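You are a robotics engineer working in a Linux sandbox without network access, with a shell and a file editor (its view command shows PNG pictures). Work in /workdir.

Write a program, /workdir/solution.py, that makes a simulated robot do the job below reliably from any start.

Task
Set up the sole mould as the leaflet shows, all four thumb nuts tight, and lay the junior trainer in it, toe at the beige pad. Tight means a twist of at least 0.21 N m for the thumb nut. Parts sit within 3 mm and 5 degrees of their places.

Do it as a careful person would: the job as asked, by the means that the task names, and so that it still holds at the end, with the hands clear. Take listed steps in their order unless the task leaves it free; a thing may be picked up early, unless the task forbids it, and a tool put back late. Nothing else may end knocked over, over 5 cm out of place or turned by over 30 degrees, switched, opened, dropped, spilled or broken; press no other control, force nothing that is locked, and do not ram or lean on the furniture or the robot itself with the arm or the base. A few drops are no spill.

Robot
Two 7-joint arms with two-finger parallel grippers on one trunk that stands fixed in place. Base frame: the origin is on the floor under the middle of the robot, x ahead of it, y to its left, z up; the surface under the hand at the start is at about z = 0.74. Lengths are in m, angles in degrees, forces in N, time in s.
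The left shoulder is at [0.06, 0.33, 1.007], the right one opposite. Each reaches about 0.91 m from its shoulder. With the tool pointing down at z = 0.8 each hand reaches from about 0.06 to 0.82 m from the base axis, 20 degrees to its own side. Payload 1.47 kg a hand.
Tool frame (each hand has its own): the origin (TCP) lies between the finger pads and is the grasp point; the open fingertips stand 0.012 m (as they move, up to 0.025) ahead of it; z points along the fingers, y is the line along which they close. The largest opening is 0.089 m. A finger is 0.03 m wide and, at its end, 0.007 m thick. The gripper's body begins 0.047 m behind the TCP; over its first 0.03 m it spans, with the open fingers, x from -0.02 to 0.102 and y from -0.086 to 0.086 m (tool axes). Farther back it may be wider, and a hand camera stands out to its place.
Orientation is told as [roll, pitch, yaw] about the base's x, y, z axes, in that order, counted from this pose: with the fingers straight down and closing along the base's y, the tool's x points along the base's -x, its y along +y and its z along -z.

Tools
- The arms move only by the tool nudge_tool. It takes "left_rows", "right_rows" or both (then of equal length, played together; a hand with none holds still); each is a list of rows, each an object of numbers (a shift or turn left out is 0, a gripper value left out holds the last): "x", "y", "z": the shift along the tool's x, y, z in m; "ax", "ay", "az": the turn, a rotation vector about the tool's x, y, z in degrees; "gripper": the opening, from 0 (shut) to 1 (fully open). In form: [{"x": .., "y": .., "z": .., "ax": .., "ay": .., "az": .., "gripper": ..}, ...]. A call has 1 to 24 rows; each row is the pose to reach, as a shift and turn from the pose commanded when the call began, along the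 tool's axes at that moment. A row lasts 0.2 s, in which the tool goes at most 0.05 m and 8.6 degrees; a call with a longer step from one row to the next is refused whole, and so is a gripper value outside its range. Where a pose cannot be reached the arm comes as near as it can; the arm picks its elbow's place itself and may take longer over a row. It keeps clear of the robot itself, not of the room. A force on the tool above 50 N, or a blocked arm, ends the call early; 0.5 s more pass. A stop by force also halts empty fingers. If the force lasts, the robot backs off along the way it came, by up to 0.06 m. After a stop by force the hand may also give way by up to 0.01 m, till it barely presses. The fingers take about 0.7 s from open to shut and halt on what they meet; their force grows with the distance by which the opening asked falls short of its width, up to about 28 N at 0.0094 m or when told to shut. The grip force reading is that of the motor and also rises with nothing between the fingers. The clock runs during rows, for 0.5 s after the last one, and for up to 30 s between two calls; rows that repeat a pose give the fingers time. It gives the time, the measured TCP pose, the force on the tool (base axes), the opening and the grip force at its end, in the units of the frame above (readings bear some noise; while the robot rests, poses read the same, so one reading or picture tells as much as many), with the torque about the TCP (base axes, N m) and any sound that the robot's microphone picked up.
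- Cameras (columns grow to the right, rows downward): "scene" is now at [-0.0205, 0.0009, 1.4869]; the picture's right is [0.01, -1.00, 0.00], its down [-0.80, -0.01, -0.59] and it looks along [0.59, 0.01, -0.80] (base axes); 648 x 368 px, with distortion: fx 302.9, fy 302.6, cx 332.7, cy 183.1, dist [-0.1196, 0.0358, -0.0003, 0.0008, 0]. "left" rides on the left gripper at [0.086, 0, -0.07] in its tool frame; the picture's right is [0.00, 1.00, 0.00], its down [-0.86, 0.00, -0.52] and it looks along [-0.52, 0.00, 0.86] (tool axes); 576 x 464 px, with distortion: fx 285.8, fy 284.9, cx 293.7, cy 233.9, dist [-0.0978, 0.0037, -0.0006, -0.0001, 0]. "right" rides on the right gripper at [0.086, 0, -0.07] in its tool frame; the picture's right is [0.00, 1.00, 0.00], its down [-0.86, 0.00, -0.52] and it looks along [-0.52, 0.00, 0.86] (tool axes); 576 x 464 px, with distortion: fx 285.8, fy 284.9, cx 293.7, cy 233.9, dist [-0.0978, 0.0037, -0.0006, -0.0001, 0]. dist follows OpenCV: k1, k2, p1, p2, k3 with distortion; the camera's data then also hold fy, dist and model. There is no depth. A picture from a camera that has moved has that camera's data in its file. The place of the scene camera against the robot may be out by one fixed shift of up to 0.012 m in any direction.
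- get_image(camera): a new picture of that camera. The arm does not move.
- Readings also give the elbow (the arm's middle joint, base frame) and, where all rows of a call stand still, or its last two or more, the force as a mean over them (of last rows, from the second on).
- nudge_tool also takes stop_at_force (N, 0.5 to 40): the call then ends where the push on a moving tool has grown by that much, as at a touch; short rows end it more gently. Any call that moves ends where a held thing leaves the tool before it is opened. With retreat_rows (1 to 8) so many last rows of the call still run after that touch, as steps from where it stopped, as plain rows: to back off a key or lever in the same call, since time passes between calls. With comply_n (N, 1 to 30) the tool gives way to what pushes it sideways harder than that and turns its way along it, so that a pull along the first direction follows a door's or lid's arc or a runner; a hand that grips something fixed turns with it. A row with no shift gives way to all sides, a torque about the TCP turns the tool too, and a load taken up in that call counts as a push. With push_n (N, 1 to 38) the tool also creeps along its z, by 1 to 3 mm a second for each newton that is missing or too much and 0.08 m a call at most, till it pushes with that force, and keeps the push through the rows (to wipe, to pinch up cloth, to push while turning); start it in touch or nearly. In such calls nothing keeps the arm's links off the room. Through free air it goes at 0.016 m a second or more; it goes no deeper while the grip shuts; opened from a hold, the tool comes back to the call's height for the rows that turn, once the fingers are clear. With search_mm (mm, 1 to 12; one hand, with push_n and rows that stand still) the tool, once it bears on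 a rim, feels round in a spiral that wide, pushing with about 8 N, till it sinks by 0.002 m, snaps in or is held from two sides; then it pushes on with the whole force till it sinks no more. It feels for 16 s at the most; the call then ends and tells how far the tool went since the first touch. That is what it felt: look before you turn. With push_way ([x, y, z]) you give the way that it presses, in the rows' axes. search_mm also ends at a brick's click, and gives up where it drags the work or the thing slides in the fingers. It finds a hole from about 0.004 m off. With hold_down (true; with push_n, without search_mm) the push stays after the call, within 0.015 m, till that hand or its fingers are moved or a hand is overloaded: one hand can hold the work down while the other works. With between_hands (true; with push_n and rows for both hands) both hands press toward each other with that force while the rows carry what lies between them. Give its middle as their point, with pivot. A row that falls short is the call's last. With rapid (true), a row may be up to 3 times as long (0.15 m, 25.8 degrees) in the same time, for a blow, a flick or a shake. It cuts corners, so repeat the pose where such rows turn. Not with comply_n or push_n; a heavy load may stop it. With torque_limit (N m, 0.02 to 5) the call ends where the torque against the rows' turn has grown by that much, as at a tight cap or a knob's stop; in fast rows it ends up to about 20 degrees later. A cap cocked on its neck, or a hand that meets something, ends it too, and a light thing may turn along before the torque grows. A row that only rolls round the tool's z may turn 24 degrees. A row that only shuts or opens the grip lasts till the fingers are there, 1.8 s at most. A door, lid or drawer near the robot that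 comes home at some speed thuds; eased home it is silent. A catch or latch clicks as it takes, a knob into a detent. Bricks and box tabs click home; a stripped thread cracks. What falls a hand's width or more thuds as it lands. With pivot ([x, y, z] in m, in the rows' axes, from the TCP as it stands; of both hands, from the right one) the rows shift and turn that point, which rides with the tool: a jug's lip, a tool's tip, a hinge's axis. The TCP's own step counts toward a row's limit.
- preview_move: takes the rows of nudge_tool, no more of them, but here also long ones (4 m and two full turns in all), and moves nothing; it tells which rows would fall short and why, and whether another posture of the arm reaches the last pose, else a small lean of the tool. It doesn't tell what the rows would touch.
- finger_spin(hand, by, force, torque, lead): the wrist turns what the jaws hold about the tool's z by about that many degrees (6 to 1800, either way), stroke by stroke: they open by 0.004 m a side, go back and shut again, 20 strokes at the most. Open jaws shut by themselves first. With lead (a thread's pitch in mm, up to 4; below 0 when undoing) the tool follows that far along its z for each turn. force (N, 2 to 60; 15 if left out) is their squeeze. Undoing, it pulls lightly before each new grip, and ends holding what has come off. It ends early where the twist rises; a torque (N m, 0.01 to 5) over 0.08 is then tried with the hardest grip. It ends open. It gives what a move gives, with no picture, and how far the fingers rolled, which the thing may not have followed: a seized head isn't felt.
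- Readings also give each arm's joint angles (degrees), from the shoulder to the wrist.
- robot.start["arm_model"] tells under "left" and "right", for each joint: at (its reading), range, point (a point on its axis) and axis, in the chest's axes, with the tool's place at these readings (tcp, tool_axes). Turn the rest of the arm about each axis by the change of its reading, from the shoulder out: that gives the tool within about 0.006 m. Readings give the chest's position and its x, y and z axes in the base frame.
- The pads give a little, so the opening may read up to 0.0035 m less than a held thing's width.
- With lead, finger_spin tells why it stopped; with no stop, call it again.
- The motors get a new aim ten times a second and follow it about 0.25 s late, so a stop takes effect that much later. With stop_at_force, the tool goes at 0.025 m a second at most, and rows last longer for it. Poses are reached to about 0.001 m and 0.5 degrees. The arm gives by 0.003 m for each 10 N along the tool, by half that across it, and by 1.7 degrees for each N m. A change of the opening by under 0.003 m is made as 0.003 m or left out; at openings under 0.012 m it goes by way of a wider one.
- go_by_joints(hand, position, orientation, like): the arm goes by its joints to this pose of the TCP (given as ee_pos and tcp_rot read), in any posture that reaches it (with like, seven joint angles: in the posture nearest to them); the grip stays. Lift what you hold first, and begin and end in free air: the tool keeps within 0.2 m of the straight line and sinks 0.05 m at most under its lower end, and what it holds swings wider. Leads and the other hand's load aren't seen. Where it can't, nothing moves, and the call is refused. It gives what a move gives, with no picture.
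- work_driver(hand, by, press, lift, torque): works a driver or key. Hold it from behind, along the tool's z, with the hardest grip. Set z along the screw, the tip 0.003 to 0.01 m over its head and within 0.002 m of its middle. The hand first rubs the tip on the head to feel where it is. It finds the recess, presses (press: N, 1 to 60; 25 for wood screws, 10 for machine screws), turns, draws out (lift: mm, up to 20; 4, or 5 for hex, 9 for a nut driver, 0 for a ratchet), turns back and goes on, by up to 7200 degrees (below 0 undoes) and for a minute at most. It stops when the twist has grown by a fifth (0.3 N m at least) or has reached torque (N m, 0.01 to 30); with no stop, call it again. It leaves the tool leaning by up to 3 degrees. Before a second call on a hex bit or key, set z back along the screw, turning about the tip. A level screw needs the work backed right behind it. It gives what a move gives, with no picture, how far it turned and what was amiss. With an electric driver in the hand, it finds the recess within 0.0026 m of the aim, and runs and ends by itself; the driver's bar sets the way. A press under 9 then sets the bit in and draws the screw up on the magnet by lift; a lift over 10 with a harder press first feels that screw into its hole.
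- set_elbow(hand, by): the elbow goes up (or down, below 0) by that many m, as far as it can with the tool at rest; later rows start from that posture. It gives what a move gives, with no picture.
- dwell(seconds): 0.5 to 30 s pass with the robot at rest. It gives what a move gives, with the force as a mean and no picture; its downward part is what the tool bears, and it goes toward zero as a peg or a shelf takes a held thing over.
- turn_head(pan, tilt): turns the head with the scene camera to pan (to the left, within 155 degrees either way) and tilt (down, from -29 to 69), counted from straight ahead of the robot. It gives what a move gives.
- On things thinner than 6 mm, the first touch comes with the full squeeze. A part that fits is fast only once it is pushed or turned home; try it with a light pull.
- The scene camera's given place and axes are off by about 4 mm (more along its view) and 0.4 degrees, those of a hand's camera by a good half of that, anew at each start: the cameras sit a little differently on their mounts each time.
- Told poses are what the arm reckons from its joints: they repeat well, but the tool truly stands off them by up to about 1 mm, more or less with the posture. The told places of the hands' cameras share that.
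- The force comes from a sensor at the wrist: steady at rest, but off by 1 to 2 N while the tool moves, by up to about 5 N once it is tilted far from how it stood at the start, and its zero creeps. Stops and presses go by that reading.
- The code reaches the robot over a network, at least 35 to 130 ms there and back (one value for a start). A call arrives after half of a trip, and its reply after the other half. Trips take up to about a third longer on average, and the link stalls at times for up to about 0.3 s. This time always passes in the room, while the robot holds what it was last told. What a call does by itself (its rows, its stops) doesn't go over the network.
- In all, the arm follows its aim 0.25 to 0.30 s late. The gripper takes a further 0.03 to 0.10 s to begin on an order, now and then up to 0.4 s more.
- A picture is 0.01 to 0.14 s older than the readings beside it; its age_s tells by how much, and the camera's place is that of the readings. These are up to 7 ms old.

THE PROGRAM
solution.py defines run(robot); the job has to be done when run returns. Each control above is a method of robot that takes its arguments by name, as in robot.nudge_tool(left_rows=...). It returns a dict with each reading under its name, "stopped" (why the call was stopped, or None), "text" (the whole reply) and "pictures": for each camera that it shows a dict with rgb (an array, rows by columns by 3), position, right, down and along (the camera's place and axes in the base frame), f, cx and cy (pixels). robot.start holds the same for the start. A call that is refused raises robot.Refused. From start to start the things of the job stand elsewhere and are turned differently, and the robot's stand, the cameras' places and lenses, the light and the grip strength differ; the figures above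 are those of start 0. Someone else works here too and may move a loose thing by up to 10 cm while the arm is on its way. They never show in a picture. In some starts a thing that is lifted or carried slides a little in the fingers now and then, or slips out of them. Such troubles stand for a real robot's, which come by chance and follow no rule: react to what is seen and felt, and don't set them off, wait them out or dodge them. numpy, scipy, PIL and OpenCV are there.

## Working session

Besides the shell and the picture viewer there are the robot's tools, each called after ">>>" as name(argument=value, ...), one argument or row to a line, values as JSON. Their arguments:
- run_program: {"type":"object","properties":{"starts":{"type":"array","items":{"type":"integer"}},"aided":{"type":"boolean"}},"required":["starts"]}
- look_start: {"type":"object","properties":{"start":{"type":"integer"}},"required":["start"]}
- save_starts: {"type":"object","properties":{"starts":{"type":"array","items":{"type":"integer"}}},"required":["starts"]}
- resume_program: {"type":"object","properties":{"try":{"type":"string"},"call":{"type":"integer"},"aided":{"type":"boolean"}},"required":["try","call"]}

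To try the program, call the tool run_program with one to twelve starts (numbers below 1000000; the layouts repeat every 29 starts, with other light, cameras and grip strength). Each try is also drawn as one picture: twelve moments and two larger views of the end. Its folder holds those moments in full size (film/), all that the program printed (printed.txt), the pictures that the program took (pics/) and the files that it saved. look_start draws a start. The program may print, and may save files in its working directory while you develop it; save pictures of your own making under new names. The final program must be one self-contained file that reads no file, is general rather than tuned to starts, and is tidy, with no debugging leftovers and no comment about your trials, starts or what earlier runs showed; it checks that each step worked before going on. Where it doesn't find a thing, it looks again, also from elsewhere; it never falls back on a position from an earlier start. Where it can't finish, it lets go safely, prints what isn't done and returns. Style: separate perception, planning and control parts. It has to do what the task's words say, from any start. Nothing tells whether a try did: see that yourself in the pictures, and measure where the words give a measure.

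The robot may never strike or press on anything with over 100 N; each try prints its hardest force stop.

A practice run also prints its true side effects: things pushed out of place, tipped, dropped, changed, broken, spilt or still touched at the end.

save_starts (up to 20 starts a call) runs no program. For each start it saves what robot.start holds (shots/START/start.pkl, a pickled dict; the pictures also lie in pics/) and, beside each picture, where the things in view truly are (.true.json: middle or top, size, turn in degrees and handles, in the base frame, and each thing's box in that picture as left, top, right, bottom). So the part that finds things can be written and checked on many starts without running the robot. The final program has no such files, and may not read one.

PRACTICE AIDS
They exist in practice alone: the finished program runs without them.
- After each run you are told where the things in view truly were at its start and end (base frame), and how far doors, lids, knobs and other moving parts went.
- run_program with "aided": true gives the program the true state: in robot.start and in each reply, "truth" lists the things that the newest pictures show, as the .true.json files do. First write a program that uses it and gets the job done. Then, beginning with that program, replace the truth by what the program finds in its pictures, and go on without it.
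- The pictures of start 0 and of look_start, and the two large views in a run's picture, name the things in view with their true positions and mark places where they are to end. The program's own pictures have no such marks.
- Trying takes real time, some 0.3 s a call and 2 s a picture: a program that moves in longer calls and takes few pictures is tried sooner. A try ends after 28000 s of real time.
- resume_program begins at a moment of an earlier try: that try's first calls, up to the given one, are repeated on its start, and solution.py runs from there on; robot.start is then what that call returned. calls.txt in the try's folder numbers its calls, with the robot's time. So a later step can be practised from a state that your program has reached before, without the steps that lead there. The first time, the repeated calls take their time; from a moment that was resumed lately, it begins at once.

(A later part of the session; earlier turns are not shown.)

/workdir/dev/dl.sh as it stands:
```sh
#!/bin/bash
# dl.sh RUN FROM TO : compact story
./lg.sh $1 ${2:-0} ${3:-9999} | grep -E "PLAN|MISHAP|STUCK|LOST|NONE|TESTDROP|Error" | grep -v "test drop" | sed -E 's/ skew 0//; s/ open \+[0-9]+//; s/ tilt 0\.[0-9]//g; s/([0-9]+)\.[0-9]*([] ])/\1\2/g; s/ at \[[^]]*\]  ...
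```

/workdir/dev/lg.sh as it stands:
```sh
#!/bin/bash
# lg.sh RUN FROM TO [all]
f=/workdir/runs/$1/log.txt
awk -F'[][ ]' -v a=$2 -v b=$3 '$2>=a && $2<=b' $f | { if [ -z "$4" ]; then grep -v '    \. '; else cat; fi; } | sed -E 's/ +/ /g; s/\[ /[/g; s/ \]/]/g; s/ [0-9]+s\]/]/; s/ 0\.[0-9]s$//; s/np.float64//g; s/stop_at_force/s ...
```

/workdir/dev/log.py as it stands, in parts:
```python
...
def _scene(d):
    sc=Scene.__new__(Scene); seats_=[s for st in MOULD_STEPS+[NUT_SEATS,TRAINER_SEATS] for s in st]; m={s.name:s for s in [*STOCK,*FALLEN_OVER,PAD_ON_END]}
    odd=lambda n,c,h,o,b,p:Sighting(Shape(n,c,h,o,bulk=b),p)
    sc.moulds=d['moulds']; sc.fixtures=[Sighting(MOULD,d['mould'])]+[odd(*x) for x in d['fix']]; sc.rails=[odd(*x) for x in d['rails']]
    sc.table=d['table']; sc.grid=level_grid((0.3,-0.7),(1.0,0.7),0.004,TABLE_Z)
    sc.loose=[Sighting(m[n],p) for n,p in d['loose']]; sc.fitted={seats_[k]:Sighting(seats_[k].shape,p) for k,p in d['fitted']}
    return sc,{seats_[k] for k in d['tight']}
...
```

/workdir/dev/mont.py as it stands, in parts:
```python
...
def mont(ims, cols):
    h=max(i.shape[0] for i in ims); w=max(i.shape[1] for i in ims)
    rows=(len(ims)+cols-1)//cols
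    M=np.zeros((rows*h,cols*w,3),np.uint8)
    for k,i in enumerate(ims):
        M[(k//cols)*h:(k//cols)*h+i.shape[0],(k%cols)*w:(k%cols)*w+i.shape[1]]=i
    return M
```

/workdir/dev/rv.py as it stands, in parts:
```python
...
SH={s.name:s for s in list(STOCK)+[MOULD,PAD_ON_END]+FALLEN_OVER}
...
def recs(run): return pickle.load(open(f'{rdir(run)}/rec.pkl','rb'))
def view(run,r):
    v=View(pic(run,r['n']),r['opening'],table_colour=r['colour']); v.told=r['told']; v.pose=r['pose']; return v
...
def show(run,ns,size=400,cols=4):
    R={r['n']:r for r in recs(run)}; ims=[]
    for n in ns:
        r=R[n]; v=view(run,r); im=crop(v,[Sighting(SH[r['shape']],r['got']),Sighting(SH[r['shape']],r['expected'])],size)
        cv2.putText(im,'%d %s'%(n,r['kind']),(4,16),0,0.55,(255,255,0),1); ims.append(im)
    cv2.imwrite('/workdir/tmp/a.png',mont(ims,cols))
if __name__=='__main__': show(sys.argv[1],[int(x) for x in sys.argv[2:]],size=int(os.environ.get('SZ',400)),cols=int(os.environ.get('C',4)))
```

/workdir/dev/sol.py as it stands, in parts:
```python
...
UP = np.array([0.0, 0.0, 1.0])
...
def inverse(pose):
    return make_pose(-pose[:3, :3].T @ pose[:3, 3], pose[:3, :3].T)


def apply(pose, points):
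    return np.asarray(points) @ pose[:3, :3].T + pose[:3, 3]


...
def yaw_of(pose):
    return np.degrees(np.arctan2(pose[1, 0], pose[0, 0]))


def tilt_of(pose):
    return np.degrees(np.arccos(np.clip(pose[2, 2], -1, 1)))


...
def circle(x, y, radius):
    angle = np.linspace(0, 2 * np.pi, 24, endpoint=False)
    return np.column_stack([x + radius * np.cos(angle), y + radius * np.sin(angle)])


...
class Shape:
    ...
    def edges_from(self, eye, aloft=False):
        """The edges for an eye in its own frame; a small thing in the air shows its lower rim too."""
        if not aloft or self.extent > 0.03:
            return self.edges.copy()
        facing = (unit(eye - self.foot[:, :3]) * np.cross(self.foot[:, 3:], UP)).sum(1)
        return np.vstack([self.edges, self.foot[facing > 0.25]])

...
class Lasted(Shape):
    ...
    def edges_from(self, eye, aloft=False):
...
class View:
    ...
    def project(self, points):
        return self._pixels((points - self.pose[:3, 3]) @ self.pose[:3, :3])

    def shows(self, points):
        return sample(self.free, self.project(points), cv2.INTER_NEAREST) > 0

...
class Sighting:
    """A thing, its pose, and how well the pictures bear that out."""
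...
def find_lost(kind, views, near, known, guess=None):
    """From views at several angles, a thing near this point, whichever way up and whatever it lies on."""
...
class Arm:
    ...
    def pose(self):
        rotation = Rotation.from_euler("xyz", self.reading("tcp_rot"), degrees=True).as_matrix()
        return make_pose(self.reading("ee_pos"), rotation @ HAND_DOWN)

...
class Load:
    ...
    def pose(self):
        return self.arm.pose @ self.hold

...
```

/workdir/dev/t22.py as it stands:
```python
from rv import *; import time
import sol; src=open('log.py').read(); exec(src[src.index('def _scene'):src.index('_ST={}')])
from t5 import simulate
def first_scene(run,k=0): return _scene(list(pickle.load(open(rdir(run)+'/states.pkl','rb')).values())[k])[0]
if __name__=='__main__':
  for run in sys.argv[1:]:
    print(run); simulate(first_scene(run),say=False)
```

```bash
cd /workdir/dev; sed -i 's/s\/(\[0-9\]+)\\.\[0-9\]\*(\[\] \])\/\\1\\2\/g;/s\/sup 0\\.([0-9]+)\/sup \\1\/; s\/([0-9]+)\\.[0-9]*([] ])\/\\1\\2\/g; s\/\\]\\.[0-9]\/]\/;/' dl.sh; cat > lv.py <<'E'
from t22 import *; from t22 import _scene
def lost(run,n): return [r for r in recs(run) if r['kind']=='lost' and r['n']==n][-1]
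def redo(run,r):
    V=[view(run,v) for v in r['views']]; sc=_scene(r['state'])[0]; g=r['guess'] and Sighting(SH[r['guess'][0]],r['guess'][1])
    t=time.time(); s=find_lost(SH[r['shape']],V,r['near'],sc.things,g); return V,s,time.time()-t
def tile(v,c,S,size,half):
    uv=v.project(c[None])[0]; h=half*v.focal[0]/np.linalg.norm(c-v.pose[:3,3]); sc=size/2/h; A=np.array([[sc,0,size/2-uv[0]*sc],[0,sc,size/2-uv[1]*sc]])
    im=cv2.warpAffine(np.clip(v.image,0,255).astype(np.uint8)[...,::-1],A,(size,size),flags=cv2.INTER_CUBIC)
    for s in S:
        P=apply(s.pose,s.shape.edges_from(apply(inverse(s.pose),v.pose[:3,3]))[:,:3])
        for u,w in v.project(P)[v.shows(P)]@A[:,:2].T+A[:,2]: cv2.circle(im,(int(u*16),int(w*16)),11,(0,0,255),-1,16,4)
    return im
if __name__=='__main__':
    ims=[]; size=int(os.environ.get('SZ',230))
    for a in sys.argv[1:]:
        run,ns=a.split(':')
        for n in ns.split(','):
            r=lost(run,int(n))
            if os.environ.get('REDO'): V,s,dt=redo(run,r); print(run,n,*((s.shape.name,(s.place*1000).round(),round(yaw_of(s.pose)),round(tilt_of(s.pose)),round(s.support,2)) if s else ('none',)),'%.0fs'%dt)
            else: V=[view(run,v) for v in r['views']]; s=r['got'] and Sighting(SH[r['got'][0]],r['got'][1])
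            near=s is None or os.environ.get('NEAR'); c=r['near']+UP*.02 if near else apply(s.pose,s.shape.middle); half=float(os.environ.get('H',0)) or (0.15 if near else max(s.shape.extent*1.5,0.035))
            T=[tile(v,c,[s] if s else [],size,half) for v in V]; cv2.putText(T[0],'%s %s'%(run[9:],n),(3,14),0,.5,(255,255,0)); ims+=T
    cv2.imwrite('/workdir/tmp/a.png',mont(ims,int(os.environ.get('C',6))))
E
./py lv.py 023_start0:177,193,230,257; for s in 6 9; do W=190 ./dl.sh 023_start$s 205 330 | cut -c1-110; done
```

```text
[205] PLAN pad r L 0 cost 0 [516 -207 739] yaw 85 >[555 62 757].1
[217] TESTDROP pad at [555 62 804]
[228] ? pad on its side [547 45 762] yaw 89 tilt 2 sup 66 Δ [-0 0 -4] -0 tilt 65 6.8s
[228] PLAN pad on its side r L 40 skew -36 cost 33 [547 45 762] yaw 89 tilt 2 >[647 -496 740] RELAY 14.7s
[238] MISHAP the pad on its side did not come up
[249] ? pad on its side [536 41 767] yaw 79 tilt 23 sup 98 Δ [0 -1 0] -0 tilt 66 7.1s
[249] PLAN pad on its side l L 40 skew 36 cost 34 [536 41 767] yaw 79 tilt 23 >[736 296 740] RELAY 2.9s
[258] MISHAP the pad on its side did not come up
[267] ? pad on its side [524 51 769] yaw 88 tilt 27 sup 98 Δ [-0 -0 0] 0 tilt 62 8.4s
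[267] PLAN pad on its side l L 40 skew -24 cost 30 [524 51 769] yaw 88 tilt 27 >[736 296 740] RELAY 3.3s
[269] MISHAP there is no room for that grip
[269] PLAN pad on its side l L 40 skew 36 cost 33 [524 51 768] yaw 88 tilt 27 >[736 296 740] RELAY 3.8s
[278] MISHAP the pad on its side did not come up
[287] ? not found near [523 54 740] 5.5s
[294] ? not found near [450 0 740] 8.3s
[300] ? not found near [450 270 740] 1.0s
[300] STUCK a pad was not found
[300] PLAN nut r L 0 cost 0 [749 -301 739] yaw 0 >[407 38 812].1
[312] TESTDROP nut at [464 -17 827]
[322] ? nut [518 -72 782] yaw 2 sup 95 12.2s
[322] PLAN nut r L 0 cost 1 [518 -72 782] yaw 2 >[407 -21 812] 1.7s
[208] TESTDROP pad at [512 -1 828]
[219] ? pad on its side [500 -163 739] yaw 107 sup 99 Δ [1 -1 -0] -86 tilt 90
[219] PLAN pad on its side r L -32 cost 2 [500 -163 739] yaw 107 >[468 -358 805] tilt 89 RELAY
[233] PLAN pad on its end r L -32 cost 2 [463 -350 739] yaw 120 >[521 -273 764] tilt 90 RELAY
[236] lost ['pad on its end']
[236] MISHAP the pad on its end has been moved
[242] ? not found near [463 -350 740] 1.7s
[248] ? pad [591 -82 792] yaw 89 tilt 4 sup 97 Δ [-14 -86 34] -0 tilt 0 1.1s
[248] PLAN pad l L 0 cost 0 [591 -82 792] yaw 89 tilt 4 >[604 112 757].0
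[252] lost ['pad']
[252] MISHAP the pad has been moved
[259] ? not found near [591 -82 740] 3.1s
[266] ? pad [308 188 767] yaw 22 tilt 29 sup 60 Δ [-308 182 5] -67 tilt 0 5.8s
[266] PLAN pad r L 8 cost 1 [308 188 767] yaw 22 tilt 29 >[605 113 757].0
[270] lost ['pad']
[270] MISHAP the pad has been moved
[279] ? not found near [308 188 740]
[285] ? pad [598 49 776] yaw 88 tilt 2 sup 1 Δ [-6 42 18] -1 tilt 0 3.1s
[285] PLAN pad l L 0 cost 0 [598 49 776] yaw 88 tilt 2 >[604 112 757].0
[287] lost ['pad']
[287] MISHAP the pad has been moved
[293] ? not found near [598 49 740] 3.8s
[300] ? not found near [450 0 740] 3.9s
[306] ? not found near [760 0 740] 5.2s
[306] STUCK a pad was not found
[306] PLAN nut r L 0 cost 0 [686 -324 739] yaw 1 >[457 29 813].0
[318] TESTDROP nut at [457 29 827]
[329] ? nut on its side [461 -14 758] yaw 92 tilt 3 sup 92 Δ [0 -0 0] -0 tilt 90 8.6s
[329] PLAN nut on its side l L -8 cost 8 [461 -14 758] yaw 92 tilt 3 >[524 200 740] RELAY 8.8s
```

View /workdir/tmp/a.png

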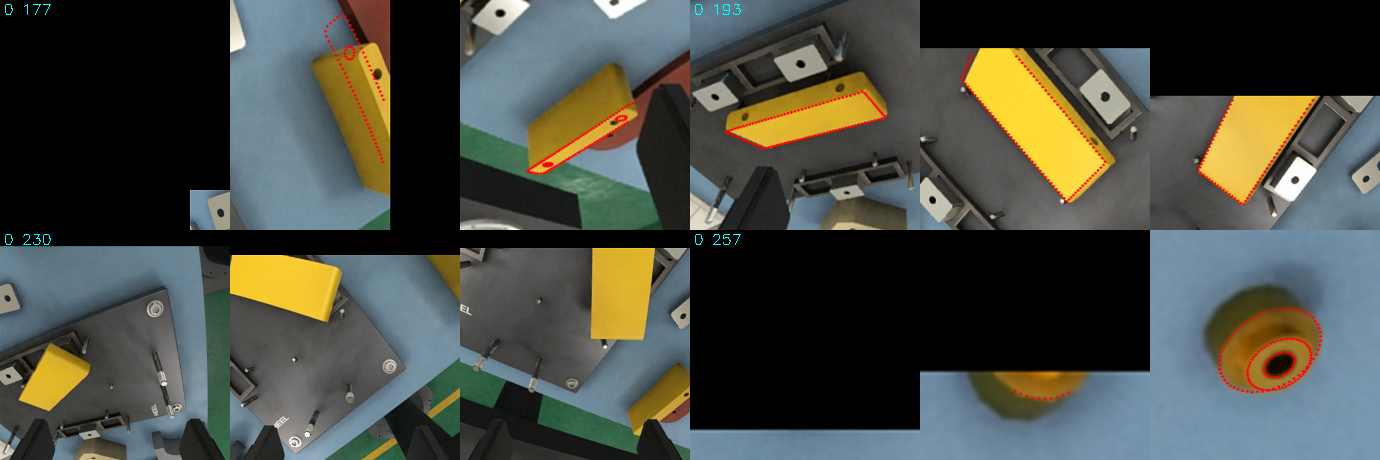

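```bash
cd /workdir/dev; wc -l parts/*.py; ls; cat parts/g_job.py
```

```text
  115 parts/a_geometry.py
  370 parts/b_models.py
  599 parts/c_perception.py
  103 parts/d_kin.py
  312 parts/e_planner.py
  273 parts/f_control.py
  268 parts/g_job.py
 2040 total
ba.py
build.py
colours.py
dl.sh
drop.py
drops.py
ed.py
exp1.py
exp2.py
fitbase.py
fitparts.py
fitpins.py
lg.sh
lib0.py
lib1.py
log.py
lv.py
mkres.py
mock.py
mont.py
only_survey.py
orth.py
parts
parts_021
py
refine.py
res.py
rv.py
skip.py
sol.py
t1.py
t10.py
t11.py
t12.py
t13.py
t14.py
t15.py
t16.py
t17.py
t18.py
t19.py
t2.py
t20.py
t21.py
t22.py
t23.py
t3.py
t30.py
t31.py
t32.py
t33.py
t4.py
t40.py
t41.py
t42.py
t43.py
t5.py
t6.py
t7.py
t8.py
t9.py
t_det.py
t_shoe.py
truth.py
up.py
x_few.py
x_grip.py
x_nut.py
x_tr.py
# ======================================================================================
# The job
# ======================================================================================


class Stuck(Exception):
    """The job cannot go on."""


class Job:
    def __init__(self, robot):
        self.arms = {hand: Arm(robot, hand) for hand in HANDS}
        self.scene = None
        self.load = None
        self.tight = set()

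    def do(self):
        self.survey()
        for shape in STOCK:
            self.search(shape)
        for step in MOULD_STEPS + [NUT_SEATS]:
            self.fill(step)
        for seat in NUT_SEATS:
            self.tighten(seat)
        self.fill(TRAINER_SEATS)

    # ---- getting about

    def go(self, arm, pose, opening=None):
        """Takes an empty hand to the pose, or as far above it as is clear."""
        obstacles = self.scene.obstacles() if self.scene else []
        points = np.vstack([gripper_points(arm.opening), gripper_points(opening or arm.opening)])
        arm.travel(lifted_clear(arm.hand, pose, points, obstacles), points, obstacles, opening)

    def park(self, arm):
        if gap(arm.pose, parking_pose(arm.hand))[0] > 0.02:
            self.go(arm, parking_pose(arm.hand))
            arm.lift_elbow()

    def use(self, hand):
        """The arm of this hand, with the other one out of its way."""
        for arm in self.arms.values():
            if arm.hand != hand or abs(arm.reading("joint angles")[2]) > 70:
                self.park(arm)
        return self.arms[hand]

    # ---- looking

    def survey(self):
        """Looks the table over with both hands, and sets each camera right against the mould."""
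        views, moulds = [], {}
        for hand in HANDS:
            arm = self.use(hand)
            wide = [arm.look_from(pose) for pose in survey_poses(hand)]
            arm.table_colour = np.median([view.table_colour for view in wide], axis=0)
            rough = (moulds.get(HANDS[0]) or self.seek_mould(arm, wide)).pose
            close = [arm.look_from(pose) for pose in calibration_poses(hand, apply(rough, UP * MOULD.top))]
            useful = [view for view in wide + close if judge(MOULD, rough, [view]).shown > 0.55]
            arm.mount, moulds[hand] = calibrate(useful, rough)
            if moulds[hand].support < FAIR_SUPPORT:
                raise Stuck("the mould could not be measured")
            for view in wide:
                view.pose = view.told @ arm.mount
            views += wide
        self.scene = Scene(views, moulds)

    @staticmethod
    def seek_mould(arm, views):
        elsewhere = (arm.look_from(camera_above(x, y, 0.38, 90 * side_of(arm.hand)))
                     for x, y in ((0.6, 0.02), (0.55, -0.12), (0.5, 0.25)))
        for view in itertools.chain(views[::-1], elsewhere):
            if mould := find_mould(view):
                return mould
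        raise Stuck("the mould was not found")

    def look_round(self, point):
        """Pictures of the point from several sides, as far as the nearer hand gets there."""
        hand, views = HANDS[int(point[1] < 0)], []
        for pose in search_poses(hand, point):
            arm = self.use(hand)
            with suppress(Mishap):
                self.go(arm, pose, FULL_OPENING)
            views.append(arm.look())
        return views

    def search(self, kind, last_seen=None):
        """Looks for missing things of this kind: where one was last seen, then all over the table."""
        scene, points = self.scene, STATIONS
        if last_seen:
            points = [last_seen.place * (1, 1, 0) + UP * TABLE_Z]
            points += sorted(STATIONS, key=lambda station: np.linalg.norm(station - last_seen.place))
        for point in itertools.takewhile(lambda _: scene.missing(kind), points):
            views = self.look_round(point)
            while scene.missing(kind) and (thing := find_lost(kind, views, point, scene.things, last_seen)):
                scene.loose.append(thing)

    # ---- moving the parts

    def fill(self, step):
        """Brings things of one kind into all the seats of this step."""
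        kind, barred, hand, last_seen = step[0].shape, set(), HANDS[0], None
        for _ in range(2 * len(step) + 12):
            self.search(kind, last_seen)
            if self.scene.missing(kind):
                raise Stuck(f"a {kind.name} was not found")
            empty = self.scene.empty(step, hand)
            if not empty:
                return
            rolls = {hand: arm.roll for hand, arm in self.arms.items()}
            plan = plan_transfer(self.scene, empty, rolls, barred) or plan_transfer(self.scene, empty, rolls, ())
            if not plan:
                raise Stuck(f"no hand can take the {kind.name}")
            try:
                self.transfer(plan, empty if plan.seat in empty else [plan.seat], barred)
            except Mishap:
                self.empty_hand()
            hand, last_seen = plan.hand, plan.thing
        raise Stuck(f"a {kind.name} could not be put in")

    def transfer(self, plan, seats, barred):
        """One try at taking a thing to a seat; a grip that does not come off is barred."""
        arm, way = self.use(plan.hand), (plan.hand, plan.thing, plan.grip)
        plan = self.close_in(arm, plan, seats)
        barred.add(way)
        if not plan:
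            raise Mishap("there is no room for that grip")
        self.take(arm, plan)
        if plan.thing.shape.righted:
            goal = plan.goal
            self.lay_down(goal @ plan.grip.pose)
        else:
            seat, goal = self.bring(seats)
            self.load.insert(goal, seat.entry)
        self.release(goal)
        barred.discard(way)

    def close_in(self, arm, plan, seats):
        """Brings the open fingers just above the thing, looking on the way; gives the plan as it then is."""
        thing = plan.thing
        for back in (0.06, 0.0):
            above = lifted_clear(arm.hand, plan.pick, gripper_points(plan.opening), self.scene.obstacles())
            self.go(arm, above @ make_pose((0, 0, -back)), plan.opening)
            believed = thing.pose
            self.scene.check_up(arm.look(), thing, self.scene.moulds[arm.hand][2, 3])
            if thing not in self.scene.loose or gap(thing.pose, believed)[0] > 0.008:
                raise Mishap(f"the {thing.shape.name} has been moved")
            plan = plan_grip(self.scene, arm.hand, thing, plan.grip, seats, arm.roll)
            if not plan:
                break
        return plan

    def take(self, arm, plan):
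        above = raised(plan.pick, arm.aim[2, 3] - plan.pick[2, 3])
        arm.move(above, opening=plan.opening)
        if arm.feel(plan.pick, 0.004) or arm.pose[2, 3] - plan.pick[2, 3] < 0.002:
            arm.grip(0)
        load = Load(arm, plan)
        if not load.held or arm.opening > plan.opening - 0.003:
            arm.grip(plan.opening)
            arm.slide(above, 0.01)
            raise Mishap(f"the fingers did not close on the {plan.thing.shape.name}")
        self.load = load
        if not arm.slide(raised(arm.aim, LIFT), 0.012) or not load.held:
            raise Mishap(f"the {load.shape.name} did not come up")
        if load.shape.swings:
            load.measure()

    def bring(self, seats):
        """Carries the load over the best of the seats, as it is held."""
        load, arm = self.load, self.load.arm
        for _ in range(3):
            put = plan_put(self.scene, arm.hand, load.thing, load.grip, seats, arm.roll)
            if not put and stray(load.shape, load.hold, inverse(load.plan.grip.pose)) < 0.005:
                put = 0, load.plan.seat, load.plan.goal
            if not put:
                break
            _, seat, goal = put
            load.carry(load.tool_for(raised(goal, seat.entry + HOVER)), self.scene.obstacles(without=load.thing))
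            if not load.measure():
                return seat, goal
        raise Mishap(f"the {load.shape.name} cannot be put in as it is held")

    def lay_down(self, tool):
        """Takes the tool to this pose over the table, or until the load touches down."""
        load, arm = self.load, self.load.arm
        load.carry(tool, self.scene.obstacles(without=load.thing))
        arm.feel(raised(arm.aim, tool[2, 3] - arm.aim[2, 3]), 0.004)

    def release(self, pose):
        """Lets the load go and sees whether it rests in this pose; if not, it counts as missing."""
        load, self.load = self.load, None
        thing, shape = load.thing, load.shape
        thing.pose = load.pose
        if shape.righted and tilt_of(pose) > 45:
            pose = min((alike @ shape.righting for alike in shape.alike(pose)), key=tilt_of)
            thing.shape, thing.pose = shape.righted, pose
        held = load.arm.gripping
        load.let_go()
        if seen := held and find_resting(thing.shape, pose, [load.arm.look()]):
            thing.pose = seen.pose
        else:
            self.scene.loose.remove(thing)

    def empty_hand(self):
        """Lays what the hand still holds on the table, or else notes that it has gone."""
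        load = self.load
        if not load:
            return
        arm, pose = load.arm, load.pose
        arm.grip(0)
        if arm.gripping:
            pose, tool = plan_set_down(self.scene, load.plan, load.grip, arm.roll)
            with suppress(Mishap):
                self.lay_down(tool)
        self.release(pose)

    # ---- the nuts

    def reach_nut(self, seat, strokes, turned):
        """Brings the open fingers down round the nut in this seat."""
        arm = self.use(strokes.hand)
        spinner = Spinner(arm, self.scene.moulds[arm.hand] @ seat.pose, strokes, turned)
        self.go(arm, spinner.tool_at(0), spinner.opening)
        if not spinner.engage():
            spinner.leave()
            raise Stuck("the fingers do not get round a thumb nut")
        return spinner

    def tighten(self, seat):
        """Runs the nut down its stud stroke by stroke and draws it tight."""
        plans = plan_strokes(self.scene, seat)
        if not plans:
            raise Stuck("no hand can turn one of the thumb nuts")
        quick, firm = plans
        spinner = self.reach_nut(seat, quick, 0.0)
        down = spinner.run_down()
        self.scene.fitted[seat].pose = spinner.nut_pose()
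        if down and firm is not quick:
            spinner.leave()
            spinner = self.reach_nut(seat, firm, spinner.turned)
        if down and spinner.draw_tight():
            self.tight.add(seat)
        spinner.leave()
        if seat not in self.tight:
            raise Stuck("a thumb nut could not be tightened")

    def withdraw(self):
        self.empty_hand()
        for arm in self.arms.values():
            with suppress(Mishap):
                self.park(arm)

    def left_to_do(self):
        fitted = self.scene.fitted if self.scene else {}
        undone = [f"{seat.shape.name} not in place" for step in MOULD_STEPS + [NUT_SEATS, TRAINER_SEATS]
                  for seat in step if seat not in fitted]
        return undone + ["thumb nut not tight" for seat in NUT_SEATS if seat not in self.tight]


def run(robot):
    job = Job(robot)
    try:
        job.do()
    except (Stuck, Mishap, robot.Refused) as trouble:
        print(f"Stopped: {trouble}.")
    job.withdraw()
    undone = job.left_to_do()
    print("Not done: " + ", ".join(dict.fromkeys(undone)) + "." if undone else "The mould is set up and the trainer lies in it.")
```

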